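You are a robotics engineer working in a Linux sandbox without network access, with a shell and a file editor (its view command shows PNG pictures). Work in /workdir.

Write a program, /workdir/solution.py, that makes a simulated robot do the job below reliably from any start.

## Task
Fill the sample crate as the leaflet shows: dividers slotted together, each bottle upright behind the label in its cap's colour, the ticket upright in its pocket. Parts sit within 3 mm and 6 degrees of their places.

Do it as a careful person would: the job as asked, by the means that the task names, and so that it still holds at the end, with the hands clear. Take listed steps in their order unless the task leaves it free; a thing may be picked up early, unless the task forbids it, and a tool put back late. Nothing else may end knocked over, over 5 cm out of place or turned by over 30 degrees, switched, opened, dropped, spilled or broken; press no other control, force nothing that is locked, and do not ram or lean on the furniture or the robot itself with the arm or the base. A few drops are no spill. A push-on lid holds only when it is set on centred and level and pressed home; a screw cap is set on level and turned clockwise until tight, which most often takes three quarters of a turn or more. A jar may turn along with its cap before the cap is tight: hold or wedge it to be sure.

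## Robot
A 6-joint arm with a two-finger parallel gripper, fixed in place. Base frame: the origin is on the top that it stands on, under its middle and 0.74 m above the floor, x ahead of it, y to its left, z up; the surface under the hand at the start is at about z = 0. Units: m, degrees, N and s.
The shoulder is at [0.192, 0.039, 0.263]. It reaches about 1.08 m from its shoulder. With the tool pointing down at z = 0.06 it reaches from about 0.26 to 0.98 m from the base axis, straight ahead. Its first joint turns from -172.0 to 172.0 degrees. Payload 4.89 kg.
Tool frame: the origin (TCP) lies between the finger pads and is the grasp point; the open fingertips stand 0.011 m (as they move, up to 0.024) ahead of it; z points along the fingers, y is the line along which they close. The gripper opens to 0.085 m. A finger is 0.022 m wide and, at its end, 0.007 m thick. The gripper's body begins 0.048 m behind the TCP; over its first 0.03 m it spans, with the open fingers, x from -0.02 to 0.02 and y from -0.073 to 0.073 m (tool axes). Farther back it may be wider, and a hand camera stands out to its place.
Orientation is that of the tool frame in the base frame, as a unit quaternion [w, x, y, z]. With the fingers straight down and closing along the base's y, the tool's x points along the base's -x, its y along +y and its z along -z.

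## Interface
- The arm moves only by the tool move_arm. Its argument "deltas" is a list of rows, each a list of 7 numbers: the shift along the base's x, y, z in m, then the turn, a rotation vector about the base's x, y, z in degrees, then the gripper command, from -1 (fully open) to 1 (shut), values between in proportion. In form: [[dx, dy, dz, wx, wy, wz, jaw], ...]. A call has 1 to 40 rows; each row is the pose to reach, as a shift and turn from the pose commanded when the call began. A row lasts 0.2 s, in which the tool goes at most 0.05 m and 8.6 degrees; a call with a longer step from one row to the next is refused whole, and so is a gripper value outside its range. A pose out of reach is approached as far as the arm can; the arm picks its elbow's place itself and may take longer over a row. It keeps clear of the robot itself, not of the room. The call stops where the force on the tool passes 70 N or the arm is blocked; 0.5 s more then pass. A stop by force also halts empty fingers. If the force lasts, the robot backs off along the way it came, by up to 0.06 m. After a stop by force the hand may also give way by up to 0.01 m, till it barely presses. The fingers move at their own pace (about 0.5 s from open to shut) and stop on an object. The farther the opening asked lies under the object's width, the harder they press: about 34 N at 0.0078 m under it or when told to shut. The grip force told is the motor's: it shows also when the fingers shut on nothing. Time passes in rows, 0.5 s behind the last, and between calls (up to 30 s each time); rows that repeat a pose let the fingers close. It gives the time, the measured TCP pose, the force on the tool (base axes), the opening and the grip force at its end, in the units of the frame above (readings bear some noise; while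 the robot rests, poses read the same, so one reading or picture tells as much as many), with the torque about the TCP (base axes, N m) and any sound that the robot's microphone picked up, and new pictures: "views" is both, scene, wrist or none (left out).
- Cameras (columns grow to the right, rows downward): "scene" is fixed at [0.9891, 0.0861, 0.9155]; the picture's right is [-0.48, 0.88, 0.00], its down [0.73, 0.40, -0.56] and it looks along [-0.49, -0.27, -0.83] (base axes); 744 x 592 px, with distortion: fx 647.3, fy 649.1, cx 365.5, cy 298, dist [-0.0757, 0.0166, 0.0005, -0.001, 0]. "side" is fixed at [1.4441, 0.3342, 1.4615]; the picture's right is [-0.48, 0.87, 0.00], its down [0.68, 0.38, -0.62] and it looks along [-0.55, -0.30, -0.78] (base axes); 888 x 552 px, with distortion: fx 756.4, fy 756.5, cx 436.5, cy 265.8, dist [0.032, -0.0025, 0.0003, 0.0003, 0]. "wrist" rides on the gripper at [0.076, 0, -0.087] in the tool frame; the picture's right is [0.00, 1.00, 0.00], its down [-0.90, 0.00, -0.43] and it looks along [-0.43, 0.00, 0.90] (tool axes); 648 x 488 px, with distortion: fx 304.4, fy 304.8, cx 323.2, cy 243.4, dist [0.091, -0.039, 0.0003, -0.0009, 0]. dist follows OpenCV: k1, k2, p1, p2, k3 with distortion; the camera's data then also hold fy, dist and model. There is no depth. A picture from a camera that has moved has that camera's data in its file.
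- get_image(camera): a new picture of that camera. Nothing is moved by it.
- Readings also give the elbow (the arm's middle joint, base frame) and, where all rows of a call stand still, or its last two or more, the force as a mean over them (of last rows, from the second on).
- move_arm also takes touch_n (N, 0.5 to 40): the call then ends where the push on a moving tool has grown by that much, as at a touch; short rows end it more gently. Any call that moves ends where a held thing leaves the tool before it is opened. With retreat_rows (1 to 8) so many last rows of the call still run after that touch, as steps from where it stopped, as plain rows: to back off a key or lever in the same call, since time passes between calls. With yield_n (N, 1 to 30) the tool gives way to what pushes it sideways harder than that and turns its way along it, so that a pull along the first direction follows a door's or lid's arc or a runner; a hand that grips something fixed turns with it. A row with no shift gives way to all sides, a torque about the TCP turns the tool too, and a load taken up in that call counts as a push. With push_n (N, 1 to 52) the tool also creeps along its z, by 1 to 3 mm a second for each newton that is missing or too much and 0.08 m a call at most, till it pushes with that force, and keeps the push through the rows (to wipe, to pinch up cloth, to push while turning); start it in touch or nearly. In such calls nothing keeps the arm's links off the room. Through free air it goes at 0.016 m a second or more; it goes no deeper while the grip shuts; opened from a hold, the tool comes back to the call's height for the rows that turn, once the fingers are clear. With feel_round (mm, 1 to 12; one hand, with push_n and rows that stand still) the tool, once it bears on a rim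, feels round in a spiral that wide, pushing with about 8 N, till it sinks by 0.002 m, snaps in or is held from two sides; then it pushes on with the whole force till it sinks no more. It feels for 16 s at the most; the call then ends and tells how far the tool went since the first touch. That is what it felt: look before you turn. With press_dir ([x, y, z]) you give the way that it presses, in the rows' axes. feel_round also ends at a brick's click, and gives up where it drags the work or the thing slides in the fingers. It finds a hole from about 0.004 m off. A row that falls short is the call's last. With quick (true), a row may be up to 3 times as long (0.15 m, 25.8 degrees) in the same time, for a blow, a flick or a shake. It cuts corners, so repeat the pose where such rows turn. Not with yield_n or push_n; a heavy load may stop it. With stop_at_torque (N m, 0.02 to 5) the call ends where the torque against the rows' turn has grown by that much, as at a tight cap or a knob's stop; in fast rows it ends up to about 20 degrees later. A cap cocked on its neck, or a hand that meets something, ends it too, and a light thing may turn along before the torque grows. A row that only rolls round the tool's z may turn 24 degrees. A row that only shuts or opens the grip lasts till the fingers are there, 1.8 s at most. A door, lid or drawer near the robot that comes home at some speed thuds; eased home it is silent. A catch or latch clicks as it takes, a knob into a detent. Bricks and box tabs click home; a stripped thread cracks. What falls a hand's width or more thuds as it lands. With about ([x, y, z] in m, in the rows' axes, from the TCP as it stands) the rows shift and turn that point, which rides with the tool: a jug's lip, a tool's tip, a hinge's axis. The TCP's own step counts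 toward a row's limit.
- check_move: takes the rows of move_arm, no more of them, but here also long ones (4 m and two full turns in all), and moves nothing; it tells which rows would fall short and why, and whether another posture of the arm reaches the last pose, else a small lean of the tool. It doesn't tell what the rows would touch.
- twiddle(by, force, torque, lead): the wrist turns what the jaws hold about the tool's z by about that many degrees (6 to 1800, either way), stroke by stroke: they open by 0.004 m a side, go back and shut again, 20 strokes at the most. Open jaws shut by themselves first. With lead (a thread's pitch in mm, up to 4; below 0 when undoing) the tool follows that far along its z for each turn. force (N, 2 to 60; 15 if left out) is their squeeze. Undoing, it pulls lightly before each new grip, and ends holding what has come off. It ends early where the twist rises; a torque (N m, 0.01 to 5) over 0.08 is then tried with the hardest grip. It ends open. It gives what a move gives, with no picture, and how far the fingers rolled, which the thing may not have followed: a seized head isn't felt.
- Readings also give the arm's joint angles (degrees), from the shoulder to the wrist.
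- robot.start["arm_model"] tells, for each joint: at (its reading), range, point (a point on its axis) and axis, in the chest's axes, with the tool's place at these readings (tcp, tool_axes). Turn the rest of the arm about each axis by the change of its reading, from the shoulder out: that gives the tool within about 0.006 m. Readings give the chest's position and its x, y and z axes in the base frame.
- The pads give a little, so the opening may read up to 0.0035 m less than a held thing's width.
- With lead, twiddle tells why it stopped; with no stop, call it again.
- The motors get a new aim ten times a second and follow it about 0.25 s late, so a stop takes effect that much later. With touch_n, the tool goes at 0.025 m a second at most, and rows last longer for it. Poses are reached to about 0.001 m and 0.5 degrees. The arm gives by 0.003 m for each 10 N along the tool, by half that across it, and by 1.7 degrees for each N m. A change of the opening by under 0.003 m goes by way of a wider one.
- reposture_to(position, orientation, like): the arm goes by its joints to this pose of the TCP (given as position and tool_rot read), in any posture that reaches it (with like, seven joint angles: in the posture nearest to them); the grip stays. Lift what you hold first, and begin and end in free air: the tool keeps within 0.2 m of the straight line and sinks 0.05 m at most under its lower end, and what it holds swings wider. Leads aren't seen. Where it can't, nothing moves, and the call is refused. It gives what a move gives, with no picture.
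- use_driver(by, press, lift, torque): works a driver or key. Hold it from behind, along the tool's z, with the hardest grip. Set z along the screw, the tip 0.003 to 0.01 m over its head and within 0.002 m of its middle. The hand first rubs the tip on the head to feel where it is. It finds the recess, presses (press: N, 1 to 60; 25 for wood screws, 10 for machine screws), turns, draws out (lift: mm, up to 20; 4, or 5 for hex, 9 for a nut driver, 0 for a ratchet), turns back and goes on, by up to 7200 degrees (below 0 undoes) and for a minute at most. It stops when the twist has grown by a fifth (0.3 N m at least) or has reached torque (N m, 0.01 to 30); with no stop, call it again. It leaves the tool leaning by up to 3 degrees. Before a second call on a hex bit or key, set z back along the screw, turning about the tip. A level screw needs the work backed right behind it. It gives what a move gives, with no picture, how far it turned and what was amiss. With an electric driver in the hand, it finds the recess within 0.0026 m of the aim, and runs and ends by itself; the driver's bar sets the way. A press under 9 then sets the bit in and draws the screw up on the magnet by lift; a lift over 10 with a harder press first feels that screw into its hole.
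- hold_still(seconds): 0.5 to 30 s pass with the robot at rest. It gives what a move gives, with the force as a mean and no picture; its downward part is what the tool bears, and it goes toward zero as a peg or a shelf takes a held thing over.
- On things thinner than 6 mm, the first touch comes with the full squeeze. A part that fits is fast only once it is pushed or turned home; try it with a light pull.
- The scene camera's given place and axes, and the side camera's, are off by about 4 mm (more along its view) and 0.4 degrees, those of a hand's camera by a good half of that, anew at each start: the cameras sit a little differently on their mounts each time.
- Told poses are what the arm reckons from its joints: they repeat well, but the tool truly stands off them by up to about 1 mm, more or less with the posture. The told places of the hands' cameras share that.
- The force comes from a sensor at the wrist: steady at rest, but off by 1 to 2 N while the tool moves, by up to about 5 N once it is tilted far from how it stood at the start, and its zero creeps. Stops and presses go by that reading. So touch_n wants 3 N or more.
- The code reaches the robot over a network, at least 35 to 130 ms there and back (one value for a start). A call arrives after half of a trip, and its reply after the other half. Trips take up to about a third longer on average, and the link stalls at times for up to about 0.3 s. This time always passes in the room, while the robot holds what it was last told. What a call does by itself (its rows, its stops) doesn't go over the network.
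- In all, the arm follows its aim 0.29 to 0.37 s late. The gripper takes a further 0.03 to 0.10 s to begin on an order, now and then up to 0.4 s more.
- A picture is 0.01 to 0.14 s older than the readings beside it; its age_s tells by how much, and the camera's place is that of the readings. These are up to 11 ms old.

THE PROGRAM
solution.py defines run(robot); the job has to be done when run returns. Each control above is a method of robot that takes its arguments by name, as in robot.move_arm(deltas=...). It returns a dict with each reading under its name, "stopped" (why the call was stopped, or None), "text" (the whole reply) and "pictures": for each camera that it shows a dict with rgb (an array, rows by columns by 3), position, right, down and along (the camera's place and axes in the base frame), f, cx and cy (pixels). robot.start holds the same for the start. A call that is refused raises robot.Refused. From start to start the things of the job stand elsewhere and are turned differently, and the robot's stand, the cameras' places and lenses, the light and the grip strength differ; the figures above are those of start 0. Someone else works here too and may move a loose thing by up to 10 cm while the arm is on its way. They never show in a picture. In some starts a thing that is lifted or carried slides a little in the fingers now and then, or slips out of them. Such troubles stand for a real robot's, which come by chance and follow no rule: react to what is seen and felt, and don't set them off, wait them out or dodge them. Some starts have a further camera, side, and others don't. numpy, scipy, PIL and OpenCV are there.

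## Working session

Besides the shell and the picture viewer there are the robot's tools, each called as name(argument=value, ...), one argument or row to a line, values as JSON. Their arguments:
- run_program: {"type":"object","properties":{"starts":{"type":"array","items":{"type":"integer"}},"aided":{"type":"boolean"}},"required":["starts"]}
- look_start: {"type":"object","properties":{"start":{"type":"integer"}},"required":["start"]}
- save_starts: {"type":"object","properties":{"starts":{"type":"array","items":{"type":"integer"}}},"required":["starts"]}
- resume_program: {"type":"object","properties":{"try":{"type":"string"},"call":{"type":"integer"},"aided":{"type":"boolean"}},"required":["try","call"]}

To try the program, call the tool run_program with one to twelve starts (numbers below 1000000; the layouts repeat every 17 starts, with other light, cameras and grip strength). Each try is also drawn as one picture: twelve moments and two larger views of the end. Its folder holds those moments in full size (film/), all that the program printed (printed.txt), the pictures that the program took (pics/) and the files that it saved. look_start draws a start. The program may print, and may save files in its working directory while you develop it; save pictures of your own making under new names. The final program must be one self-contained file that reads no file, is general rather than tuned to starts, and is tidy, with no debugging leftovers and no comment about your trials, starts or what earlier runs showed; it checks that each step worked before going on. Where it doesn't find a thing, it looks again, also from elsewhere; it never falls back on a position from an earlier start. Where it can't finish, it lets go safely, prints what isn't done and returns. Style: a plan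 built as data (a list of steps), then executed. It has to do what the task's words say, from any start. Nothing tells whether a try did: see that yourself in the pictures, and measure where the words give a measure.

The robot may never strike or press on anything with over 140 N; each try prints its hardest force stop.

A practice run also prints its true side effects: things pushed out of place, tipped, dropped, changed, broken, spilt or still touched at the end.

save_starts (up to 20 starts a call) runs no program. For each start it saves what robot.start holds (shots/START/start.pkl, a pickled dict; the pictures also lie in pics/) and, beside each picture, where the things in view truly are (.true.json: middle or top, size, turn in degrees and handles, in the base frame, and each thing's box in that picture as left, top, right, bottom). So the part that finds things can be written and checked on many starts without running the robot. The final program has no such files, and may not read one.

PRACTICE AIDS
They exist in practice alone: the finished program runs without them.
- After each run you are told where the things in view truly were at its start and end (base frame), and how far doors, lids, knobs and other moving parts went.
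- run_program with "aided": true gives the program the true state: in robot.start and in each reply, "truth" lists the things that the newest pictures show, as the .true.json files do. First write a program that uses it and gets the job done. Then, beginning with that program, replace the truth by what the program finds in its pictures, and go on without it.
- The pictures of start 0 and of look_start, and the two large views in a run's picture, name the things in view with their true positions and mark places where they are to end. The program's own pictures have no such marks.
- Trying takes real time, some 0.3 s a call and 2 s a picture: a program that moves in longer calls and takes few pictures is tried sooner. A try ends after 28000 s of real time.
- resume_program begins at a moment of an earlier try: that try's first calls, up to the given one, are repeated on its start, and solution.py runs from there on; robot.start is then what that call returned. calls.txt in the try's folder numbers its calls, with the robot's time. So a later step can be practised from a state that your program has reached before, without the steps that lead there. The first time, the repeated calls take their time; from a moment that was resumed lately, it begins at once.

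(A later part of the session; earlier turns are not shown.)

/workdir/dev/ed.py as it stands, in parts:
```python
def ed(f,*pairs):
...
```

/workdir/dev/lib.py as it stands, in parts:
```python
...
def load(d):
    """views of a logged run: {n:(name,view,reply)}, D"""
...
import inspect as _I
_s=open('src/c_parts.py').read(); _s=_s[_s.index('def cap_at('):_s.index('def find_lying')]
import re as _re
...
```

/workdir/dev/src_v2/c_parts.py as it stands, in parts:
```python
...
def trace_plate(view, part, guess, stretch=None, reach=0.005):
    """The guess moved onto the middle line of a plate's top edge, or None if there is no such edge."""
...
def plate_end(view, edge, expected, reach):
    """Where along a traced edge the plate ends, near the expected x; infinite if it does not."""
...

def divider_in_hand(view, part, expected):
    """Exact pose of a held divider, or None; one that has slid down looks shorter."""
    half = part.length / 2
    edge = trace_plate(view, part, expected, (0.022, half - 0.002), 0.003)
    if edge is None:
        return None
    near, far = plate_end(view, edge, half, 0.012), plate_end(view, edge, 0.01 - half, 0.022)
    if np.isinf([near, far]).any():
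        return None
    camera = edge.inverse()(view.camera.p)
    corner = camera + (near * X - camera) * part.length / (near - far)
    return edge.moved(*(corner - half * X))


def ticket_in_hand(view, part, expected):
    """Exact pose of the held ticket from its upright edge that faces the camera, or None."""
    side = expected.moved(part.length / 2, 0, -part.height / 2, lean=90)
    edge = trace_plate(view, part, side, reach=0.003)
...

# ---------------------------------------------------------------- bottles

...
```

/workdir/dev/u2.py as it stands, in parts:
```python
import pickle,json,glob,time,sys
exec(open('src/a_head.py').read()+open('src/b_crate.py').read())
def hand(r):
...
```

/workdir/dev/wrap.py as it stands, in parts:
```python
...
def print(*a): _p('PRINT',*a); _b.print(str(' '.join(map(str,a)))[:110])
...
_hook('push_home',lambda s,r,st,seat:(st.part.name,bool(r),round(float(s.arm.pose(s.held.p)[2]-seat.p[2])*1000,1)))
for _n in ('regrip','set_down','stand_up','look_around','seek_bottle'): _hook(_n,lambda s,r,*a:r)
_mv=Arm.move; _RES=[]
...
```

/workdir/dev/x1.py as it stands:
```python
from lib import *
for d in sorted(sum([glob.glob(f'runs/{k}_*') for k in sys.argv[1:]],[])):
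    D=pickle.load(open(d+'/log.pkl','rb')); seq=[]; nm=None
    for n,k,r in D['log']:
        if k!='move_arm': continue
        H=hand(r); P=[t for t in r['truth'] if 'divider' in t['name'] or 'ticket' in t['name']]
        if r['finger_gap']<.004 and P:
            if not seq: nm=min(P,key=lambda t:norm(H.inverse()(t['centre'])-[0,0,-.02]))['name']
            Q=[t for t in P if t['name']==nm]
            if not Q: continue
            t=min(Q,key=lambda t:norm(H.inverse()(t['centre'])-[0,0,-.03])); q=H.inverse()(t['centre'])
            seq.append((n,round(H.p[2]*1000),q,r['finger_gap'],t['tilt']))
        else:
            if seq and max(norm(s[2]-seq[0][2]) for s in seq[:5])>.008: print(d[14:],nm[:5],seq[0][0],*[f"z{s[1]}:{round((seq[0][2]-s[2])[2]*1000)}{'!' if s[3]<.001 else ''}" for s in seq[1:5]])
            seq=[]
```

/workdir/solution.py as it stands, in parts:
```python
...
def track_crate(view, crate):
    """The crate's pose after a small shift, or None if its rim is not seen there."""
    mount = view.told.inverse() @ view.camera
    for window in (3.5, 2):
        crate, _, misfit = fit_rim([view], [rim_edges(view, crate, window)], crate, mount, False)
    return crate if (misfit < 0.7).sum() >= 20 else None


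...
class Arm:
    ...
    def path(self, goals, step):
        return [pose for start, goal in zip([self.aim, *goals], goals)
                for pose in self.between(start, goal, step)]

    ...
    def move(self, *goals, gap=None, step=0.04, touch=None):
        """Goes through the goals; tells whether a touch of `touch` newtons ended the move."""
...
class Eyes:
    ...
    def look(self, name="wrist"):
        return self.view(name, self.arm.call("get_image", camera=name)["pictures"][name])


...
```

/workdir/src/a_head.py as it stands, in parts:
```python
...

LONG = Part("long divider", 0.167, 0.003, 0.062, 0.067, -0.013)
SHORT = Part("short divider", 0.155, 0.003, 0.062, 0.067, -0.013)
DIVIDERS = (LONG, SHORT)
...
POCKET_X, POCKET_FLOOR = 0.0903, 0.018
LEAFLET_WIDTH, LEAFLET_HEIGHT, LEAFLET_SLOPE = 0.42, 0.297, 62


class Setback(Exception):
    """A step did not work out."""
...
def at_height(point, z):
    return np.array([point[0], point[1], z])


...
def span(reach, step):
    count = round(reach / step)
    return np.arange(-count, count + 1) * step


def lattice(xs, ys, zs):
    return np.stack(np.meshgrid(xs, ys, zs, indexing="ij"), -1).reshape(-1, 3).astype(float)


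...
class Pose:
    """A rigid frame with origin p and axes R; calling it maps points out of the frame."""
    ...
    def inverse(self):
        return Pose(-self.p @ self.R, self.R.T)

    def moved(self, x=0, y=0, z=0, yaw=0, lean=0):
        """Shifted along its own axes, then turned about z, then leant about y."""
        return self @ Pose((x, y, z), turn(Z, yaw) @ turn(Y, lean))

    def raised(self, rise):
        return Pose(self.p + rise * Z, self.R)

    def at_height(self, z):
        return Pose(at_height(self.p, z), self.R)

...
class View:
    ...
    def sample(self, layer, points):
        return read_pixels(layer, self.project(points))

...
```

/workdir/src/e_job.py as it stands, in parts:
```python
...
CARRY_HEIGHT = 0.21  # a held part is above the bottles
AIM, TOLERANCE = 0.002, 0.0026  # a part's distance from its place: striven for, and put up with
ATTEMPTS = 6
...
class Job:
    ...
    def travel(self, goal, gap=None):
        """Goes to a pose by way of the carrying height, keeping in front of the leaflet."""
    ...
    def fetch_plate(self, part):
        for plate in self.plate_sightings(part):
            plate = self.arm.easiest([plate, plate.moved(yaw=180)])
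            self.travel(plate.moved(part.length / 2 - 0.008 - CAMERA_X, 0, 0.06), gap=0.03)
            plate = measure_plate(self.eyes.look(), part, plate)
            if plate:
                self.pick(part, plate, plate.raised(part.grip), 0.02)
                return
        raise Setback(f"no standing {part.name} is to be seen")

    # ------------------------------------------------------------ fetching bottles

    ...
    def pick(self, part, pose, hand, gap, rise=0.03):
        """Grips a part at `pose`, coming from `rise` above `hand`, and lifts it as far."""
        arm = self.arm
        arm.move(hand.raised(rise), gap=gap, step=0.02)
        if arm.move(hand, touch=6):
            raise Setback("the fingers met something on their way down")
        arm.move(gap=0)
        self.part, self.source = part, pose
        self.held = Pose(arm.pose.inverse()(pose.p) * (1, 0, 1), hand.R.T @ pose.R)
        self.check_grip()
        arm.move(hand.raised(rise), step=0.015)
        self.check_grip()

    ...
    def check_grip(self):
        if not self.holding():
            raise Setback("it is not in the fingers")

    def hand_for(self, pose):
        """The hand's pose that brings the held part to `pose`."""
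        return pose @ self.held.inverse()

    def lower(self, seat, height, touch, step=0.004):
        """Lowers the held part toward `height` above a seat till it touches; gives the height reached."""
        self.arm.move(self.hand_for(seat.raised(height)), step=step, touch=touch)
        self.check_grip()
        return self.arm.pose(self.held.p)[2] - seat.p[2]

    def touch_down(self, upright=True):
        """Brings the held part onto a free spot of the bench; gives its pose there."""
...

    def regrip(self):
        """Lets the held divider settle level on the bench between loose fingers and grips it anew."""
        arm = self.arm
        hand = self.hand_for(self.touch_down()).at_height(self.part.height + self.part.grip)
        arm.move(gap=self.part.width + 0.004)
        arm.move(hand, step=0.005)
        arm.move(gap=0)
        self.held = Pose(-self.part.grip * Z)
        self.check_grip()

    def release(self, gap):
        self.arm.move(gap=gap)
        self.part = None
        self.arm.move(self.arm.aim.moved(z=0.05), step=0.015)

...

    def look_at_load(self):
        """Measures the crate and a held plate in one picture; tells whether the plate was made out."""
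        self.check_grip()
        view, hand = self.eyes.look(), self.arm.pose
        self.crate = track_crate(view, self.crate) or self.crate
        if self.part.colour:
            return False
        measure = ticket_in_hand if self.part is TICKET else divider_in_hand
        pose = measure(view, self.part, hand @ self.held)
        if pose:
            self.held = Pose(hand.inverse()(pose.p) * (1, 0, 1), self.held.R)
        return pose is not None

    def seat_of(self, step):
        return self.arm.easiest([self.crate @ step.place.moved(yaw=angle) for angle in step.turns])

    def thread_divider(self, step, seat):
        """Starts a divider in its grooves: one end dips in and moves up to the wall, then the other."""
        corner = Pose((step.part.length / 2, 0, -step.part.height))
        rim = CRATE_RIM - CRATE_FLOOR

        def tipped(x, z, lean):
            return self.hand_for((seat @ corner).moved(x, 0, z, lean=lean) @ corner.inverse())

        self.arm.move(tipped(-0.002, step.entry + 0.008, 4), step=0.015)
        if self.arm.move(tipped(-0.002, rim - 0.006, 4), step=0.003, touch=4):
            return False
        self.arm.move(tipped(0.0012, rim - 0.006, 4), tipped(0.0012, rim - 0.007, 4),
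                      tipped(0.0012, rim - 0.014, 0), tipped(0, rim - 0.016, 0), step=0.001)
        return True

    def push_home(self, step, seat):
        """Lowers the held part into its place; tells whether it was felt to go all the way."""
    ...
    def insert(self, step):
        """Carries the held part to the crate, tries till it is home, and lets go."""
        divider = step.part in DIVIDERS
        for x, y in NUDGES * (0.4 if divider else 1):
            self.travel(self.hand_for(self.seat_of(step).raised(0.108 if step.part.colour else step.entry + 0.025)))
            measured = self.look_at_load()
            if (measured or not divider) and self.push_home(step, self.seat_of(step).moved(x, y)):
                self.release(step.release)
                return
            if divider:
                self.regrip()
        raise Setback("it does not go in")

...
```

```bash
cd /workdir && cat dev/ed.py && python - <<'E'
import sys; sys.path.append('dev'); from ed import ed
ed('c_parts.py',
('def divider_in_hand','# ---------------------------------------------------------------- bottles'),
'''def divider_in_hand(view, part, expected):
    """Pose of a held divider from its end below the camera, or None."""
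    half = part.length / 2
    edge = trace_plate(view, part, expected, (0.022, half - 0.002), 0.003)
    end = plate_end(view, edge, half, 0.012) if edge else np.inf
    return edge.moved(end - half) if np.isfinite(end) else None


def hangs_low(view, part, hand):
    """Whether a held divider has slid far down: its top edge then ends before the palm hides it."""
    camera = hand.inverse()(view.camera.p)
    sight = PAST_PALM - camera
    x = camera[0] - sight[0] * (part.grip + camera[2]) / sight[2]
    return view.sample(view.card, hand(lattice(x, span(0.001, 0.0005), -part.grip))).max() < 0.06


''')
ed('a_head.py','''LEAFLET_WIDTH, LEAFLET_HEIGHT, LEAFLET_SLOPE = 0.42, 0.297, 62
''','''LEAFLET_WIDTH, LEAFLET_HEIGHT, LEAFLET_SLOPE = 0.42, 0.297, 62
PAST_PALM = (0.0375, 0, 0.062)  # a point of the hand's frame that its camera sees just clear of the palm
''')
ed('e_job.py',
'''                self.pick(part, plate, plate.raised(part.grip), 0.02)
                return
''','''                self.pick(part, plate, plate.raised(part.grip), 0.02)
                if part in DIVIDERS:
                    self.secure(plate)
                return
''',
'''        """Grips a part at `pose`, coming from `rise` above `hand`, and lifts it as far."""
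        arm = self.arm
        arm.move(hand.raised(rise), gap=gap, step=0.02)
''','''        """Grips a part at `pose`, feeling down to `hand`, and lifts it by `rise`."""
        arm = self.arm
        arm.move(hand.raised(rise - min(part.grip, 0)), gap=gap, step=0.02)
''',
('    def regrip(self):','    def release(self'),
'''    def regrip(self, seat):
        """Lets the held divider settle on a seat between loose fingers, grips it anew and lifts it."""
        arm, part = self.arm, self.part
        hand = self.hand_for(seat).at_height(seat.p[2] + part.grip)
        arm.move(gap=part.width + 0.004)
        arm.move(hand, step=0.005)
        arm.move(gap=0)
        self.held = Pose(-part.grip * Z)
        arm.move(hand.raised(0.03), step=0.015)
        self.check_grip()

    def secure(self, seat):
        """Takes a new hold of a divider if it slid down in the fingers as it was lifted off a seat."""
        for _ in range(3):
            if not hangs_low(self.eyes.look(), self.part, self.arm.pose):
                return
            self.lower(seat, -0.003, 4)
            self.regrip(seat)

''',
('    def look_at_load(self):','    def seat_of('),
'''    def look_at_load(self):
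        """Measures the crate and a held divider in one picture; tells whether the part hangs well."""
        self.check_grip()
        view, hand = self.eyes.look(), self.arm.pose
        self.crate = track_crate(view, self.crate) or self.crate
        if self.part in DIVIDERS:
            pose = divider_in_hand(view, self.part, hand @ self.held)
            if pose is None:
                return False
            self.held = Pose(hand.inverse()(pose.p) * (1, 0, 1), self.held.R)
        return True

''',
'''        self.arm.move(tipped(-0.002, step.entry + 0.008, 4), step=0.015)
''','''        self.arm.move(tipped(-0.002, step.entry + 0.028, 4), step=0.015)
''',
('            self.travel(self.hand_for(self.seat_of(step).raised(0.108','        raise Setback("it does not go in")'),
'''            hover = step.entry + (0.046 if step.part.colour else 0.034)
            self.travel(self.hand_for(self.seat_of(step).raised(hover)))
            if self.look_at_load() and self.push_home(step, self.seat_of(step).moved(x, y)):
                self.release(step.release)
                return
            if divider:
                seat = self.touch_down()
                self.regrip(seat)
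                self.secure(seat)
''')
E
sed -i "s/for _n in ('regrip'/for _n in ('secure','regrip'/" dev/wrap.py
grep -n "bottles$" src/c_parts.py; sed -n '/def insert/,/does not go in/p' src/e_job.py; sed -n '/def secure/,/def free_hand/p' src/e_job.py
cat > dev/x5.py <<'E'
from lib import *
for d in sorted(glob.glob('runs/018_*')):
    V,D=load(d); k=0; o=[]
    for n,(c,mk,r,last) in V.items():
        if c!='wrist' or not .001<last['finger_gap']<.004: continue
        k+=1
        if k>10: break
        o.append(int(hangs_low(mk(),LONG if k<=5 else SHORT,hand(last))))
    print(d,o)
E
python -W ignore dev/x5.py; sh dev/mk.sh; python dev/lint.py | grep -v 'unused local'; cd /tmp/sm && python -c "exec(open('/workdir/solution.py').read())" && echo OK
```

```text
def ed(f,*pairs):
    f='src/'+f; s=open(f).read()
    for a,b in zip(pairs[::2],pairs[1::2]):
        if isinstance(a,tuple):
            i=s.index(a[0]); j=s.index(a[1],i) if a[1] else len(s); s=s[:i]+b+s[j:]
        else:
            assert s.count(a)==1,(s.count(a),a); s=s.replace(a,b)
    open(f,'w').write(s)
96:# ---------------------------------------------------------------- bottles
    def insert(self, step):
        """Carries the held part to the crate, tries till it is home, and lets go."""
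        divider = step.part in DIVIDERS
        for x, y in NUDGES * (0.4 if divider else 1):
            hover = step.entry + (0.046 if step.part.colour else 0.034)
            self.travel(self.hand_for(self.seat_of(step).raised(hover)))
            if self.look_at_load() and self.push_home(step, self.seat_of(step).moved(x, y)):
                self.release(step.release)
                return
            if divider:
                seat = self.touch_down()
                self.regrip(seat)
                self.secure(seat)
        raise Setback("it does not go in")
    def secure(self, seat):
        """Takes a new hold of a divider if it slid down in the fingers as it was lifted off a seat."""
        for _ in range(3):
            if not hangs_low(self.eyes.look(), self.part, self.arm.pose):
                return
            self.lower(seat, -0.003, 4)
            self.regrip(seat)

    def release(self, gap):
        self.arm.move(gap=gap)
        self.part = None
        self.arm.move(self.arm.aim.moved(z=0.05), step=0.015)

    def free_hand(self):
runs/018_start17 [1, 0, 0, 0, 0, 1, 0, 0, 0, 0]
runs/018_start26 [1, 1, 0, 0, 0, 1, 1, 0, 0, 0]
runs/018_start33 [1, 0, 0, 0, 0, 1, 0, 0, 0, 0]
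UNDEF top colour
long lines [577, 1003, 1234, 1264] 1285
OK
```

```bash
cd /workdir && ls runs | tail -4 && grep -c "def hangs_low\|def secure\|DEV WRAPPER" solution.py && tail -3 solution.py | cut -c1-100
```

```text
017_start33
018_start17
018_start26
018_start33
3
        j=_S['job']; P=lambda q:q and (q.p,q.R)
        _pk.dump(dict(log=_LOG,res=np.array(_RES),mounts={k:P(v) for k,v in j.eyes.mounts.items()},b
        _p('REAL',round(_tm.time()-t),'cpu',round(_tm.process_time()))
```

run_program(
  starts=[36,32,6,17,24,38,39,40],
  aided=true,
)

```text
start 36: the program ran to its end; ended at 493 s after 303 calls; force stops 0; side effects: none; picture: runs/019_start36/film.png
truly, at the start (base frame, m): long divider middle [0.86, -0.275, 0.036], turned -180.0 degrees; short divider middle [0.86, -0.195, 0.036], turned -180.0 degrees; long divider middle [0.86, -0.315, 0.036], turned -180.0 degrees; short divider middle [0.86, -0.235, 0.037], turned 180.0 degrees; lot ticket middle [0.86, -0.156, 0.04], turned -180.0 degrees; white-capped bottle middle [0.326, -0.222, 0.044], turned -18.0 degrees; white-capped bottle middle [0.493, -0.039, 0.044], turned -176.0 degrees; white-capped bottle middle [0.33, -0.434, 0.044], turned 134.0 degrees; blue-capped bottle middle [0.238, -0.154, 0.044], turned -92.0 degrees; blue-capped bottle middle [0.41, -0.3, 0.044], turned 67.0 degrees; blue-capped bottle middle [0.419, -0.111, 0.044], turned -174.0 degrees; red-capped bottle middle [0.419, -0.22, 0.044], turned -49.0 degrees; red-capped bottle middle [0.284, -0.317, 0.044], turned 108.0 degrees; red-capped bottle middle [0.243, -0.226, 0.044], turned 18.0 degrees; leaflet middle [0.615, -0.473, 0.133], turned -176.0 degrees; sample crate middle [0.597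, -0.225, 0.028], turned -180.0 degrees
truly, at the end (base frame, m): long divider middle [0.601, -0.253, 0.036], turned -180.0 degrees; short divider middle [0.573, -0.227, 0.036], turned 90.0 degrees; long divider middle [0.601, -0.2, 0.036], turned -180.0 degrees; short divider middle [0.629, -0.227, 0.036], turned 90.0 degrees; lot ticket middle [0.509, -0.227, 0.053], turned 90.0 degrees; white-capped bottle middle [0.659, -0.227, 0.049], turned 57.0 degrees; white-capped bottle middle [0.658, -0.281, 0.049], turned -144.0 degrees; white-capped bottle middle [0.66, -0.173, 0.049], turned -105.0 degrees; blue-capped bottle middle [0.602, -0.173, 0.049], turned -45.0 degrees; blue-capped bottle middle [0.601, -0.28, 0.049], turned 99.0 degrees; blue-capped bottle middle [0.602, -0.227, 0.049], turned -127.0 degrees; red-capped bottle middle [0.544, -0.28, 0.049], turned 16.0 degrees; red-capped bottle middle [0.544, -0.227, 0.049], turned -160.0 degrees; red-capped bottle middle [0.545, -0.173, 0.049], turned 110.0 degrees; sample crate middle [0.597, -0.226, 0.028], turned -180.0 degrees; leaflet middle [0.615, -0.473, 0.133], turned -176.0 degrees
short divider: the fingers met something on their way down

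start 32: the program ran to its end; ended at 442 s after 271 calls; force stops 0; side effects: none; picture: runs/019_start32/film.png
truly, at the start (base frame, m): long divider middle [0.86, -0.275, 0.036], turned -180.0 degrees; short divider middle [0.86, -0.195, 0.036], turned -180.0 degrees; long divider middle [0.86, -0.315, 0.036], turned -180.0 degrees; short divider middle [0.86, -0.235, 0.037], turned 180.0 degrees; lot ticket middle [0.86, -0.156, 0.04], turned -180.0 degrees; white-capped bottle middle [0.325, -0.224, 0.044], turned -20.0 degrees; white-capped bottle middle [0.48, -0.044, 0.044], turned -150.0 degrees; white-capped bottle middle [0.225, -0.388, 0.044], turned 120.0 degrees; blue-capped bottle middle [0.341, -0.053, 0.044], turned -94.0 degrees; blue-capped bottle middle [0.449, -0.317, 0.044], turned 63.0 degrees; blue-capped bottle middle [0.305, -0.141, 0.044], turned -157.0 degrees; red-capped bottle middle [0.392, -0.133, 0.044], turned -24.0 degrees; red-capped bottle middle [0.339, -0.329, 0.044], turned 88.0 degrees; red-capped bottle middle [0.201, -0.288, 0.044], turned 60.0 degrees; sample crate middle [0.597, -0.225, 0.028], turned -180.0 degrees; leaflet middle [0.492, -0.492, 0.133], turned -176.0 degrees
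truly, at the end (base frame, m): long divider middle [0.599, -0.251, 0.036], turned 180.0 degrees; short divider middle [0.571, -0.224, 0.036], turned 90.0 degrees; long divider middle [0.599, -0.198, 0.036], turned 180.0 degrees; short divider middle [0.628, -0.224, 0.036], turned 90.0 degrees; lot ticket middle [0.509, -0.223, 0.053], turned 90.0 degrees; white-capped bottle middle [0.657, -0.225, 0.049], turned 57.0 degrees; white-capped bottle middle [0.657, -0.278, 0.049], turned -118.0 degrees; white-capped bottle middle [0.657, -0.171, 0.049], turned -148.0 degrees; blue-capped bottle middle [0.6, -0.171, 0.049], turned -47.0 degrees; blue-capped bottle middle [0.6, -0.278, 0.049], turned 126.0 degrees; blue-capped bottle middle [0.6, -0.224, 0.049], turned -95.0 degrees; red-capped bottle middle [0.542, -0.276, 0.049], turned 20.0 degrees; red-capped bottle middle [0.543, -0.224, 0.049], turned 164.0 degrees; red-capped bottle middle [0.543, -0.171, 0.049], turned 152.0 degrees; sample crate middle [0.596, -0.224, 0.028], turned -180.0 degrees; leaflet middle [0.492, -0.492, 0.133], turned -176.0 degrees

start 6: the program ran to its end; ended at 495 s after 316 calls; force stops 0; side effects: none; picture: runs/019_start6/film.png
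truly, at the start (base frame, m): long divider middle [0.81, -0.325, 0.036], turned -180.0 degrees; short divider middle [0.81, -0.245, 0.036], turned -180.0 degrees; long divider middle [0.81, -0.365, 0.036], turned -180.0 degrees; short divider middle [0.81, -0.285, 0.037], turned 180.0 degrees; lot ticket middle [0.81, -0.206, 0.04], turned -180.0 degrees; white-capped bottle middle [0.275, -0.274, 0.044], turned -20.0 degrees; white-capped bottle middle [0.376, -0.198, 0.044], turned 177.0 degrees; white-capped bottle middle [0.158, -0.422, 0.044], turned -94.0 degrees; blue-capped bottle middle [0.196, -0.17, 0.044], turned -106.0 degrees; blue-capped bottle middle [0.404, -0.348, 0.044], turned 86.0 degrees; blue-capped bottle middle [0.288, -0.145, 0.044], turned -131.0 degrees; red-capped bottle middle [0.37, -0.274, 0.044], turned -43.0 degrees; red-capped bottle middle [0.289, -0.356, 0.044], turned 76.0 degrees; red-capped bottle middle [0.189, -0.331, 0.044], turned -178.0 degrees; leaflet middle [0.549, -0.528, 0.133], turned 174.0 degrees; sample crate middle [0.547, -0.275, 0.028], turned -180.0 degrees
truly, at the end (base frame, m): long divider middle [0.549, -0.302, 0.036], turned 180.0 degrees; short divider middle [0.52, -0.275, 0.036], turned 90.0 degrees; long divider middle [0.549, -0.248, 0.036], turned 180.0 degrees; short divider middle [0.578, -0.275, 0.036], turned 90.0 degrees; lot ticket middle [0.458, -0.274, 0.053], turned 90.0 degrees; white-capped bottle middle [0.606, -0.274, 0.049], turned 57.0 degrees; white-capped bottle middle [0.605, -0.328, 0.049], turned -121.0 degrees; white-capped bottle middle [0.606, -0.221, 0.049], turned -2.0 degrees; blue-capped bottle middle [0.549, -0.221, 0.049], turned -119.0 degrees; blue-capped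 bottle middle [0.549, -0.329, 0.049], turned 178.0 degrees; blue-capped bottle middle [0.55, -0.275, 0.049], turned -88.0 degrees; red-capped bottle middle [0.492, -0.328, 0.049], turned 19.0 degrees; red-capped bottle middle [0.492, -0.275, 0.049], turned 153.0 degrees; red-capped bottle middle [0.493, -0.221, 0.049], turned -87.0 degrees; sample crate middle [0.546, -0.275, 0.028], turned -180.0 degrees; leaflet middle [0.549, -0.528, 0.133], turned 174.0 degrees

start 17: the program ran to its end; ended at 470 s after 286 calls; force stops 0; side effects: none; picture: runs/019_start17/film.png
truly, at the start (base frame, m): long divider middle [0.81, -0.325, 0.036], turned 180.0 degrees; short divider middle [0.81, -0.245, 0.036], turned 180.0 degrees; long divider middle [0.81, -0.365, 0.036], turned 180.0 degrees; short divider middle [0.81, -0.285, 0.037], turned 180.0 degrees; lot ticket middle [0.81, -0.206, 0.04], turned 180.0 degrees; white-capped bottle middle [0.275, -0.274, 0.044], turned -20.0 degrees; white-capped bottle middle [0.473, -0.077, 0.044], turned 149.0 degrees; white-capped bottle middle [0.223, -0.451, 0.044], turned 104.0 degrees; blue-capped bottle middle [0.335, -0.107, 0.044], turned -100.0 degrees; blue-capped bottle middle [0.392, -0.364, 0.044], turned 64.0 degrees; blue-capped bottle middle [0.26, -0.186, 0.044], turned -129.0 degrees; red-capped bottle middle [0.374, -0.243, 0.044], turned -88.0 degrees; red-capped bottle middle [0.317, -0.403, 0.044], turned 88.0 degrees; red-capped bottle middle [0.174, -0.255, 0.044], turned -7.0 degrees; sample crate middle [0.547, -0.275, 0.028], turned 180.0 degrees; leaflet middle [0.615, -0.546, 0.133], turned -178.0 degrees
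truly, at the end (base frame, m): long divider middle [0.549, -0.301, 0.036], turned -180.0 degrees; short divider middle [0.521, -0.274, 0.036], turned 90.0 degrees; long divider middle [0.549, -0.248, 0.036], turned 180.0 degrees; short divider middle [0.578, -0.274, 0.036], turned 90.0 degrees; lot ticket middle [0.459, -0.273, 0.053], turned 90.0 degrees; white-capped bottle middle [0.607, -0.274, 0.049], turned 57.0 degrees; white-capped bottle middle [0.607, -0.327, 0.049], turned -178.0 degrees; white-capped bottle middle [0.606, -0.22, 0.049], turned -163.0 degrees; blue-capped bottle middle [0.55, -0.274, 0.049], turned -52.0 degrees; blue-capped bottle middle [0.549, -0.327, 0.049], turned 126.0 degrees; blue-capped bottle middle [0.549, -0.22, 0.049], turned -68.0 degrees; red-capped bottle middle [0.492, -0.327, 0.049], turned -27.0 degrees; red-capped bottle middle [0.492, -0.274, 0.049], turned 165.0 degrees; red-capped bottle middle [0.492, -0.22, 0.049], turned 70.0 degrees; sample crate middle [0.546, -0.274, 0.028], turned 180.0 degrees; leaflet middle [0.615, -0.546, 0.133], turned -178.0 degrees

start 24: the program ran to its end; ended at 501 s after 314 calls; force stops 0; side effects: none; picture: runs/019_start24/film.png
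truly, at the start (base frame, m): long divider middle [0.81, -0.325, 0.036], turned -180.0 degrees; short divider middle [0.81, -0.245, 0.036], turned -180.0 degrees; long divider middle [0.81, -0.365, 0.036], turned -180.0 degrees; short divider middle [0.81, -0.285, 0.037], turned 180.0 degrees; lot ticket middle [0.81, -0.206, 0.04], turned -180.0 degrees; white-capped bottle middle [0.275, -0.274, 0.044], turned -20.0 degrees; white-capped bottle middle [0.48, -0.084, 0.044], turned 178.0 degrees; white-capped bottle middle [0.268, -0.447, 0.044], turned 152.0 degrees; blue-capped bottle middle [0.269, -0.106, 0.044], turned -120.0 degrees; blue-capped bottle middle [0.349, -0.355, 0.044], turned -87.0 degrees; blue-capped bottle middle [0.385, -0.178, 0.044], turned -102.0 degrees; red-capped bottle middle [0.358, -0.253, 0.044], turned -68.0 degrees; red-capped bottle middle [0.251, -0.368, 0.044], turned 95.0 degrees; red-capped bottle middle [0.208, -0.194, 0.044], turned 13.0 degrees; leaflet middle [0.582, -0.523, 0.133], turned 172.0 degrees; sample crate middle [0.547, -0.275, 0.028], turned -180.0 degrees
truly, at the end (base frame, m): long divider middle [0.549, -0.3, 0.036], turned -180.0 degrees; short divider middle [0.52, -0.274, 0.036], turned 90.0 degrees; long divider middle [0.549, -0.248, 0.036], turned 180.0 degrees; short divider middle [0.577, -0.274, 0.036], turned 90.0 degrees; lot ticket middle [0.46, -0.276, 0.053], turned 91.0 degrees; white-capped bottle middle [0.606, -0.275, 0.049], turned 57.0 degrees; white-capped bottle middle [0.606, -0.328, 0.049], turned -150.0 degrees; white-capped bottle middle [0.606, -0.221, 0.049], turned -124.0 degrees; blue-capped bottle middle [0.549, -0.222, 0.049], turned -88.0 degrees; blue-capped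 bottle middle [0.548, -0.274, 0.049], turned -10.0 degrees; blue-capped bottle middle [0.549, -0.328, 0.049], turned -55.0 degrees; red-capped bottle middle [0.492, -0.327, 0.049], turned -6.0 degrees; red-capped bottle middle [0.491, -0.274, 0.049], turned 167.0 degrees; red-capped bottle middle [0.493, -0.22, 0.049], turned 34.0 degrees; sample crate middle [0.546, -0.274, 0.028], turned -180.0 degrees; leaflet middle [0.582, -0.523, 0.133], turned 172.0 degrees

start 38: the program ran to its end; ended at 479 s after 300 calls; force stops 0; side effects: none; picture: runs/019_start38/film.png
truly, at the start (base frame, m): long divider middle [0.86, -0.275, 0.036], turned 180.0 degrees; short divider middle [0.86, -0.195, 0.036], turned 180.0 degrees; long divider middle [0.86, -0.315, 0.036], turned 180.0 degrees; short divider middle [0.86, -0.235, 0.037], turned 180.0 degrees; lot ticket middle [0.86, -0.156, 0.04], turned 180.0 degrees; white-capped bottle middle [0.325, -0.232, 0.044], turned -9.0 degrees; white-capped bottle middle [0.457, -0.109, 0.044], turned -47.0 degrees; white-capped bottle middle [0.307, -0.408, 0.044], turned 113.0 degrees; blue-capped bottle middle [0.368, -0.029, 0.044], turned -113.0 degrees; blue-capped bottle middle [0.403, -0.311, 0.044], turned -28.0 degrees; blue-capped bottle middle [0.324, -0.124, 0.044], turned -120.0 degrees; red-capped bottle middle [0.415, -0.224, 0.044], turned -66.0 degrees; red-capped bottle middle [0.294, -0.315, 0.044], turned 81.0 degrees; red-capped bottle middle [0.201, -0.169, 0.044], turned -2.0 degrees; sample crate middle [0.597, -0.225, 0.028], turned 180.0 degrees
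truly, at the end (base frame, m): long divider middle [0.599, -0.251, 0.036], turned 180.0 degrees; short divider middle [0.57, -0.224, 0.036], turned 90.0 degrees; long divider middle [0.599, -0.198, 0.036], turned -180.0 degrees; short divider middle [0.627, -0.225, 0.036], turned 90.0 degrees; lot ticket middle [0.51, -0.225, 0.053], turned 90.0 degrees; white-capped bottle middle [0.655, -0.225, 0.049], turned 69.0 degrees; white-capped bottle middle [0.656, -0.278, 0.049], turned 2.0 degrees; white-capped bottle middle [0.655, -0.171, 0.049], turned -177.0 degrees; blue-capped bottle middle [0.599, -0.171, 0.049], turned -67.0 degrees; blue-capped bottle middle [0.598, -0.277, 0.049], turned 35.0 degrees; blue-capped bottle middle [0.599, -0.224, 0.049], turned -58.0 degrees; red-capped bottle middle [0.542, -0.277, 0.049], turned -4.0 degrees; red-capped bottle middle [0.542, -0.224, 0.049], turned 158.0 degrees; red-capped bottle middle [0.541, -0.171, 0.049], turned 74.0 degrees; sample crate middle [0.596, -0.224, 0.028], turned 180.0 degrees; leaflet middle [0.601, -0.487, 0.133], turned 177.0 degrees

start 39: the program ran to its end; ended at 481 s after 299 calls; force stops 0; side effects: none; picture: runs/019_start39/film.png
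truly, at the start (base frame, m): long divider middle [0.86, -0.275, 0.036], turned -180.0 degrees; short divider middle [0.86, -0.195, 0.036], turned -180.0 degrees; long divider middle [0.86, -0.315, 0.036], turned -180.0 degrees; short divider middle [0.86, -0.235, 0.037], turned 180.0 degrees; lot ticket middle [0.86, -0.156, 0.04], turned -180.0 degrees; white-capped bottle middle [0.325, -0.224, 0.044], turned -20.0 degrees; white-capped bottle middle [0.51, -0.013, 0.044], turned 145.0 degrees; white-capped bottle middle [0.225, -0.389, 0.044], turned 120.0 degrees; blue-capped bottle middle [0.322, -0.034, 0.044], turned -81.0 degrees; blue-capped bottle middle [0.434, -0.301, 0.044], turned 62.0 degrees; blue-capped bottle middle [0.411, -0.096, 0.044], turned -129.0 degrees; red-capped bottle middle [0.412, -0.181, 0.044], turned -67.0 degrees; red-capped bottle middle [0.271, -0.311, 0.044], turned 80.0 degrees; red-capped bottle middle [0.308, -0.118, 0.044], turned 34.0 degrees
truly, at the end (base frame, m): long divider middle [0.6, -0.251, 0.036], turned 180.0 degrees; short divider middle [0.571, -0.224, 0.036], turned 90.0 degrees; long divider middle [0.6, -0.198, 0.036], turned 180.0 degrees; short divider middle [0.629, -0.224, 0.036], turned 90.0 degrees; lot ticket middle [0.511, -0.224, 0.053], turned 90.0 degrees; white-capped bottle middle [0.656, -0.225, 0.049], turned 57.0 degrees; white-capped bottle middle [0.657, -0.278, 0.049], turned 177.0 degrees; white-capped bottle middle [0.657, -0.172, 0.049], turned -133.0 degrees; blue-capped bottle middle [0.599, -0.171, 0.049], turned -64.0 degrees; blue-capped bottle middle [0.599, -0.277, 0.049], turned 125.0 degrees; blue-capped bottle middle [0.599, -0.224, 0.049], turned -82.0 degrees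; red-capped bottle middle [0.543, -0.277, 0.049], turned -5.0 degrees; red-capped bottle middle [0.543, -0.17, 0.049], turned 171.0 degrees; red-capped bottle middle [0.543, -0.225, 0.049], turned 81.0 degrees; sample crate middle [0.596, -0.224, 0.028], turned 180.0 degrees; leaflet middle [0.516, -0.48, 0.133], turned 174.0 degrees

start 40: the program ran to its end; ended at 511 s after 340 calls; force stops 0; side effects: none; picture: runs/019_start40/film.png
truly, at the start (base frame, m): long divider middle [0.81, -0.325, 0.036], turned 180.0 degrees; short divider middle [0.81, -0.245, 0.036], turned 180.0 degrees; long divider middle [0.81, -0.365, 0.036], turned 180.0 degrees; short divider middle [0.81, -0.285, 0.037], turned 180.0 degrees; lot ticket middle [0.81, -0.206, 0.04], turned 180.0 degrees; white-capped bottle middle [0.275, -0.274, 0.044], turned -20.0 degrees; white-capped bottle middle [0.376, -0.198, 0.044], turned 177.0 degrees; white-capped bottle middle [0.158, -0.422, 0.044], turned -94.0 degrees; blue-capped bottle middle [0.196, -0.171, 0.044], turned -106.0 degrees; blue-capped bottle middle [0.404, -0.348, 0.044], turned 86.0 degrees; blue-capped bottle middle [0.288, -0.145, 0.044], turned -131.0 degrees; red-capped bottle middle [0.37, -0.274, 0.044], turned -43.0 degrees; red-capped bottle middle [0.289, -0.356, 0.044], turned 76.0 degrees; red-capped bottle middle [0.189, -0.331, 0.044], turned -178.0 degrees
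truly, at the end (base frame, m): long divider middle [0.549, -0.301, 0.036], turned 180.0 degrees; short divider middle [0.52, -0.275, 0.036], turned 90.0 degrees; long divider middle [0.548, -0.248, 0.036], turned 180.0 degrees; short divider middle [0.577, -0.275, 0.036], turned 90.0 degrees; lot ticket middle [0.458, -0.275, 0.053], turned 90.0 degrees; white-capped bottle middle [0.607, -0.276, 0.049], turned -108.0 degrees; white-capped bottle middle [0.606, -0.328, 0.049], turned -122.0 degrees; white-capped bottle middle [0.605, -0.222, 0.049], turned -2.0 degrees; blue-capped bottle middle [0.549, -0.222, 0.049], turned -104.0 degrees; blue-capped bottle middle [0.547, -0.328, 0.049], turned 178.0 degrees; blue-capped bottle middle [0.549, -0.275, 0.049], turned -85.0 degrees; red-capped bottle middle [0.492, -0.327, 0.049], turned 19.0 degrees; red-capped bottle middle [0.49, -0.275, 0.049], turned 153.0 degrees; red-capped bottle middle [0.491, -0.22, 0.049], turned -87.0 degrees; sample crate middle [0.546, -0.274, 0.028], turned 180.0 degrees; leaflet middle [0.548, -0.528, 0.133], turned 174.0 degrees
short divider: the fingers met something on their way down
short divider: the fingers met something on their way down
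```

```bash
cd /workdir && python -W ignore dev/ev.py 019 | cut -c1-220; for s in 36 40; do echo == $s; grep -n -B6 -A3 "PRINT" runs/019_start$s/log.txt | cut -c1-170; done; grep -c "REGRIP" runs/019_*/log.txt; python -W ignore dev/x1.py 019 | cut -c1-150
```

```text
6 div 1.0/0 bot 1.5/0 tic 1.6/0 | seen 0.6 1.0 -1.5 | t 495.1 REGRI=1 SET_D=2 PUSH_=15 False=1 slide#49 long divi [ 0. -0. -3.] tilt0 slide#88 short div [ 1.  0. -8.] tilt0 slide#101 short div [ 0. -0. -6.] tilt0
17 div 0.7/0 bot 1.1/0 tic 1.0/1 | seen 0.5 1.0 -0.1 | t 470.1 SET_D=1
24 div 1.0/0 bot 1.5/0 tic 2.2/0 | seen 1.0 4.0 -0.6 | t 500.9 SET_D=2 PUSH_=15 slide#176 blue-capp [-2.  1. -4.] tilt0
32 div 0.7/0 bot 1.1/0 tic 1.0/0 | seen 0.3 1.3 -0.2 | t 442.3 slide#50 long divi [-0.  0. -5.] tilt0 slide#69 short div [-0. -0. -7.] tilt0
36 div 1.4/0 bot 2.5/0 tic 1.6/2 | seen inf 2.0 -1.7 | t 492.5 SET_D=1 LOOK_=1 slide#103 short div [ 0. -1. -3.] tilt0 short divider: the fingers met something on their way 
38 div 1.4/0 bot 1.8/0 tic 1.3/1 | seen 0.6 1.7 -1.2 | t 479.3 REGRI=1 SET_D=1 LOOK_=1 slide#66 short div [  1.  -0. -29.] tilt0
39 div 1.0/0 bot 1.1/0 tic 1.8/1 | seen 0.5 1.0 -1.2 | t 480.7 SET_D=2
40 div 1.6/0 bot 2.7/0 tic 1.6/0 | seen inf 2.0 -1.1 | t 511.2 SET_D=2 LOOK_=3 short divider: the fingers met something on their way  short divider: the fingers met something on their way 
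== 36
92-  79 147.7 17  [ 0.8674 -0.2353  0.1269] J7 -25.6 0.03 [-0.3, -0.2, 0.3]  
93-  80 get_image wrist {'taken': ''}
94-  81 150.0 7  [ 0.8671 -0.1949  0.1268] J7 -22.9 0.03 [-0.2, -0.1, 0.0]  
95-  82 get_image wrist {'taken': ''}
96-  83 151.3 2  [ 0.8605 -0.1954  0.0973] J7 -23.1 0.02 [-0.5, -0.1, 0.4]  
97-  84 154.0 2 6 [ 0.8608 -0.1948  0.0554] J7 -23.1 0.02 [-0.4, -0.4, 1.0] stopped in row 2: the force on the tool changed by as much a 
98:PRINT short divider: the fingers met something on their way down
99-  85 156.0 6  [ 0.8606 -0.1949  0.2099] J7 -23.1 0.02 [-0.3, -0.2, -0.3]  
100-  86 158.6 9  [ 0.8609 -0.1949  0.2098] J7 47.3 0.02 [-0.5, -0.1, -0.8]  
101-  87 get_image scene {'taken': ''}
== 40
92-  79 139.4 17  [ 0.8156 -0.2865  0.1266] J7 -29.8 0.0302 [-0.2, 0.1, 0.5]  
93-  80 get_image wrist {'taken': ''}
94-  81 141.6 7  [ 0.8158 -0.2464  0.1272] J7 -27.7 0.0302 [0.0, 0.0, 0.1]  
95-  82 get_image wrist {'taken': ''}
96-  83 142.7 2  [ 0.8099 -0.2462  0.0967] J7 -27.9 0.0205 [0.1, 0.0, -0.4]  
97-  84 145.4 2 6 [ 0.8095 -0.2465  0.0553] J7 -27.9 0.0205 [-0.2, -0.2, 0.6] stopped in row 2: the force on the tool changed by as much a 
98:PRINT short divider: the fingers met something on their way down
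99-  85 147.2 6  [ 0.8093 -0.2461  0.21  ] J7 -27.9 0.0205 [0.4, 0.2, -0.4]  
100-  86 149.7 9  [ 0.8094 -0.2462  0.2097] J7 42.4 0.0205 [0.0, -0.3, -0.1]  
101-  87 get_image scene {'taken': ''}
--
111-  94 159.3 17  [ 0.8156 -0.2861  0.127 ] J7 -29.8 0.0302 [-0.2, 0.0, 0.4]  
112-  95 get_image wrist {'taken': ''}
113-  96 161.5 7  [ 0.8156 -0.2462  0.1271] J7 -27.3 0.0302 [0.5, 0.0, 0.5]  
114-  97 get_image wrist {'taken': ''}
115-  98 162.7 2  [ 0.8098 -0.2462  0.0972] J7 -27.5 0.0205 [-0.1, 0.0, 0.4]  
116-  99 165.3 2 6 [ 0.8098 -0.2462  0.0558] J7 -27.5 0.0205 [-0.6, -0.2, 0.6] stopped in row 2: the force on the tool changed by as much a 
117:PRINT short divider: the fingers met something on their way down
118-  100 167.2 6  [ 0.8095 -0.2459  0.2103] J7 -27.5 0.0205 [-0.5, -0.7, 0.2]  
119-  101 169.7 9  [ 0.8101 -0.246   0.21  ] J7 42.3 0.0205 [-0.4, 0.4, -0.3]  
120-  102 get_image scene {'taken': ''}
runs/019_start17/log.txt:0
runs/019_start24/log.txt:0
runs/019_start32/log.txt:0
runs/019_start36/log.txt:0
runs/019_start38/log.txt:1
runs/019_start39/log.txt:0
runs/019_start40/log.txt:0
runs/019_start6/log.txt:1
38 short 65 z84:29 z83:29
6 short 85 z84:0 z150:9 z149:9 z106:8
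```

```bash
cd /workdir && cat runs/019_*/log.txt runs/014_*/log.txt | grep "^PLACEMENT" | python -c "
import sys,re,collections,numpy as np
d=collections.defaultdict(list)
for l in sys.stdin:
    m=re.match(r\"PLACEMENT \('([^']*)', ([-\w.]+)\",l); d[m[1].split()[-1]].append(float(m[2]))
for k,v in d.items():
    v=np.array(v); print(k,len(v),np.histogram(v,[-9,.5,1,1.25,1.5,1.75,2,2.6,99])[0])
"; grep -n "PLACEMENT" runs/019_start36/log.txt | cut -c1-120 | sed -n 6,26p; grep -n "PLACEMENT" runs/019_start40/log.txt | cut -c1-120 | sed -n 7,16p; cat dev/ev.py | head -30
```

```text
divider 88 [55 14  1  0  0  0  0  0]
bottle 309 [161  76  38  18  12   0   2   2]
ticket 34 [34  0  0  0  0  0  0  0]
135:PLACEMENT ('short divider', 0.5, 'true', '[0.4 0.2 0. ] yaw -0.0 tilt 0')
155:PLACEMENT ('white-capped bottle', 0.3, 'true', '[0.3 1.4 0. ] yaw 36.0 tilt 0')
175:PLACEMENT ('white-capped bottle', 0.7, 'true', '[-1.   0.2  0. ] yaw 57.0 tilt 0')
196:PLACEMENT ('white-capped bottle', 2.0, 'true', '[-1.6 -0.5  0. ] yaw 75.0 tilt 0')
199:PLACEMENT ('white-capped bottle', 1.7, 'true', '[-1.7  0.2  0. ] yaw 74.9 tilt 0')
219:PLACEMENT ('blue-capped bottle', 0.3, 'true', '[0.3 0.1 0. ] yaw -81.0 tilt 0')
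239:PLACEMENT ('blue-capped bottle', 1.3, 'true', '[-0.4  0.1  0. ] yaw 53.0 tilt 0')
275:PLACEMENT ('blue-capped bottle', 1.0, 'true', '[-0.8 -0.8  0. ] yaw -45.0 tilt 0')
295:PLACEMENT ('red-capped bottle', 1.0, 'true', '[0.1 0.3 0. ] yaw 16.0 tilt 0')
315:PLACEMENT ('red-capped bottle', 0.7, 'true', '[0.4 0.1 0. ] yaw 20.0 tilt 0')
335:PLACEMENT ('red-capped bottle', 1.7, 'true', '[-0.8 -1.   0. ] yaw -70.0 tilt 0')
352:PLACEMENT ('ticket', -1.8, 'true', '[ 0.2 -1.9  0. ] yaw -0.0 tilt 2')
355:PLACEMENT ('white-capped bottle', 0.3, 'true', '[0.2 1.4 0. ] yaw 36.0 tilt 0')
356:PLACEMENT ('white-capped bottle', 0.7, 'true', '[-0.8  0.4  0. ] yaw 57.0 tilt 0')
357:PLACEMENT ('white-capped bottle', 1.7, 'true', '[-1.8 -0.6  0. ] yaw 75.0 tilt 0')
358:PLACEMENT ('blue-capped bottle', 0.3, 'true', '[0.2 0.3 0. ] yaw -81.0 tilt 0')
359:PLACEMENT ('blue-capped bottle', 1.3, 'true', '[-0.8  0.3  0. ] yaw 53.0 tilt 0')
360:PLACEMENT ('blue-capped bottle', 1.0, 'true', '[-0.8 -0.7  0. ] yaw -45.0 tilt 0')
361:PLACEMENT ('red-capped bottle', 0.7, 'true', '[0.2 0.3 0. ] yaw 16.0 tilt 0')
362:PLACEMENT ('red-capped bottle', 0.3, 'true', '[0.2 0.3 0. ] yaw 20.0 tilt 0')
363:PLACEMENT ('red-capped bottle', 1.7, 'true', '[-0.8 -0.7  0. ] yaw -70.0 tilt 0')
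129:PLACEMENT ('short divider', inf, 'true', '[-1.5 57.1  0. ] yaw 0.3 tilt 0')
153:PLACEMENT ('short divider', 0.3, 'true', '[-0.4  0.3  0. ] yaw 0.3 tilt 0')
173:PLACEMENT ('white-capped bottle', 0.3, 'true', '[-1.2 -1.   0. ] yaw 58.3 tilt 0')
203:PLACEMENT ('white-capped bottle', 0.7, 'true', '[-2.  0.  0.] yaw 72.3 tilt 0')
223:PLACEMENT ('white-capped bottle', 1.7, 'true', '[ 0.2 -0.8  0. ] yaw -1.7 tilt 0')
243:PLACEMENT ('blue-capped bottle', 1.4, 'true', '[ 0.9 -0.6  0. ] yaw -1.8 tilt 0')
279:PLACEMENT ('blue-capped bottle', 0.3, 'true', '[-0.9 -0.6  0. ] yaw -84.7 tilt 0')
317:PLACEMENT ('blue-capped bottle', 0.3, 'true', '[-0.5 -0.6  0. ] yaw 76.3 tilt 0')
337:PLACEMENT ('red-capped bottle', 0.3, 'true', '[-0.9 -1.5  0. ] yaw 19.2 tilt 0')
357:PLACEMENT ('red-capped bottle', 1.0, 'true', '[ 1.2 -0.5  0. ] yaw -26.8 tilt 0')
from lib import *
import re
def things(r): return r.get('truth') or []
for d in sorted(glob.glob(f'runs/{sys.argv[1]}_*'),key=lambda d:int(re.findall(r'\d+',d)[1])):
    D=pickle.load(open(d+'/log.pkl','rb')); L=D['log']; txt=open(d+'/log.txt').read()
    T=[things(r) for n,k,r in L if things(r)][-1]
    c=[t for t in T if 'crate' in t['name']][0]; C=Pose(at_height(c['centre'],0),turn(Z,c['yaw'])).moved(-.0035)
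    worst={}
    for st in make_plan(dict(white=-.057,blue=0,red=.057)):
        P=C@st.place; m=P.p-st.part.height/2*Z
        e=min([(norm(t['centre']-m),t['tilt']) for t in T if st.part.name in t['name']] or [(9,0)])
        k=st.part.name.split()[-1][:3]; w=worst.get(k,(0,0)); worst[k]=(max(w[0],round(float(e[0])*1000,1)),max(w[1],e[1]))
    ev=[]; prev=None
    for n,k,r in L:
        if 'tool_rot' not in r or not things(r): continue
        H=hand(r)
        if r['grasp_force']>10 and r['finger_gap']>.001:
            t=min([t for t in things(r) if ('bottle' in t['name'])==(r['finger_gap']>.02) and 'crate' not in t['name']] or things(r),key=lambda t:norm(H.inverse()(t['centre'])-[0,0,-.04])); q=H.inverse()(t['centre'])
            if prev is not None and norm(q-prev)>.0022: ev.append(f"slide#{n} {t['name'][:9]} {np.round((q-prev)*1000)} tilt{t['tilt']}")
            prev=q
        else: prev=None
    cnt={k:txt.count('\n'+k) for k in('REGRIP','SET_DOWN','STAND_UP','LOOK_AROUND','SEEK','PUT_BACK','PUSH_HOME')}; cnt['False']=txt.count('False'); cnt['thud']=txt.count('thud')
    pl={}
    for m in re.finditer(r"PLACEMENT \('[^']*?(div|bot|tic)[a-z]*', ([-\d.inf]+)",txt): pl[m[1]]=max(pl.get(m[1],-9),float(m[2]))
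    print(d[14:],*[f'{k} {v[0]}/{v[1]}' for k,v in worst.items()],'| seen',*pl.values(),'| t',L[-1][2].get('time'),*[f'{k[:5]}={v}' for k,v in cnt.items() if v and (k,v)!=('PUSH_HOME',14)],*ev[:3],*[l[6:60] for l in txt.splitlines() if l.startswith('PRINT')][:3])
```

```bash
cd /workdir && python - <<'E'
import sys; sys.path.append('dev'); from ed import ed
ed('a_head.py','0.167, 0.003, 0.062, 0.067, -0.013','0.167, 0.003, 0.062, 0.067, -0.009','0.155, 0.003, 0.062, 0.067, -0.013','0.155, 0.003, 0.062, 0.067, -0.009')
ed('e_job.py','plate.raised(part.grip), 0.02)','plate.raised(part.grip), 0.015)','AIM, TOLERANCE = 0.002, 0.0026','AIM, TOLERANCE = 0.0018, 0.0024')
E
awk 'length>110 {print FILENAME": "FNR": "$0}' src/*.py; awk 'length>100' src/*.py | wc -l; sed -n '/^  6[0-9] /,/^  8[0-9] /p' runs/019_start38/log.txt | cut -c1-150 | head -32
```

```text
src/c_parts.py: 190:     beside = np.vstack([lattice(span(0.04, 0.016), [-0.03, 0.03], 0), lattice([-0.054, 0.054], span(0.02, 0.01), 0)])
src/e_job.py: 269:         """Exact top of the bottle that the wrist camera should see at `top`, or None; notes its neighbours."""
src/e_job.py: 500:             nearer, error = self.placement(step, self.inspect(self.seat_of(step).moved(-0.03).at_height(0.16)))
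src/e_job.py: 530:             checks = [(step, *self.check(step, TOLERANCE, view)) for step in plan if step.part not in DIVIDERS]
50
  60 get_image wrist {'taken': ''}
PLACEMENT ('long divider', 0.2, 'true', '[0.6 0.5 0. ] yaw -0.2 tilt 0')
  61 113.1 17  [ 0.8659 -0.2347  0.1273] J7 -25.5 0.0296 [0.0, -0.1, 0.5]  
  62 get_image wrist {'taken': ''}
  63 114.5 2  [ 0.8602 -0.2356  0.0977] J7 -25.7 0.0196 [0.0, 0.1, 0.4]  
  64 116.9 2 6 [ 0.8603 -0.2356  0.0537] J7 -26.2 0.0196 [-0.2, 0.0, 0.2]  
  65 118.1 1  [ 0.8603 -0.2354  0.0538] J7 -26.1 0.0029 [0.0, 0.7, 0.6]  
  66 119.4 3  [ 0.8602 -0.2356  0.0842] J7 -26.1 0.0029 [-0.1, -0.1, -0.4]  
  67 get_image wrist {'taken': ''}
  68 120.8 9 4 [ 0.8603 -0.2355  0.0832] J7 -26.1 0.0029 [-0.3, 0.4, 0.3] stopped in row 3: the force on the tool changed by as much a 
  69 122.3 1  [ 0.8602 -0.2354  0.0831] J7 -26.1 0.0081 [-0.1, 0.3, -0.5]  
  70 124.3 6  [ 0.8602 -0.2354  0.0535] J7 -26.1 0.0081 [0.1, 0.2, 0.5]  
  71 125.5 1  [ 0.8602 -0.2351  0.0536] J7 -25.9 0.0029 [-0.5, 1.1, 0.0]  
  72 126.8 3  [ 0.8599 -0.2355  0.0839] J7 -25.9 0.0029 [0.1, 0.1, -0.2]  
REGRIP None
  73 get_image wrist {'taken': ''}
SECURE None
  74 131.3 18  [ 0.6267 -0.2259  0.1499] J7 55.6 0.0029 [-0.2, -0.1, 0.1]  
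  75 get_image wrist {'taken': ''}
LOOK_AT_LOAD ('short divider', True, array([-0.5,  0. , -0. ]), -0.0, 'true', '[ 1.5 -0.4  1.1] yaw -0.2 tilt 0')
  76 132.5 1  [ 0.6275 -0.2244  0.149 ] J7 57.1 0.0029 [-0.3, 0.1, 0.0]  
  77 136.2 15 4 [ 0.6271 -0.2241  0.104 ] J7 57.0 0.0029 [-0.2, 0.1, 0.0]  
  78 141.2 21  [ 0.6272 -0.2255  0.0899] J7 55.5 0.0029 [0.0, 1.1, -0.2]  
  79 142.1 1  [ 0.6273 -0.2255  0.0887] J7 55.6 0.0029 [-0.2, 0.3, -0.1]  
  80 144.9 10 8 [ 0.6271 -0.2257  0.0523] J7 55.6 0.0029 [-1.4, 1.2, 6.9]  
```

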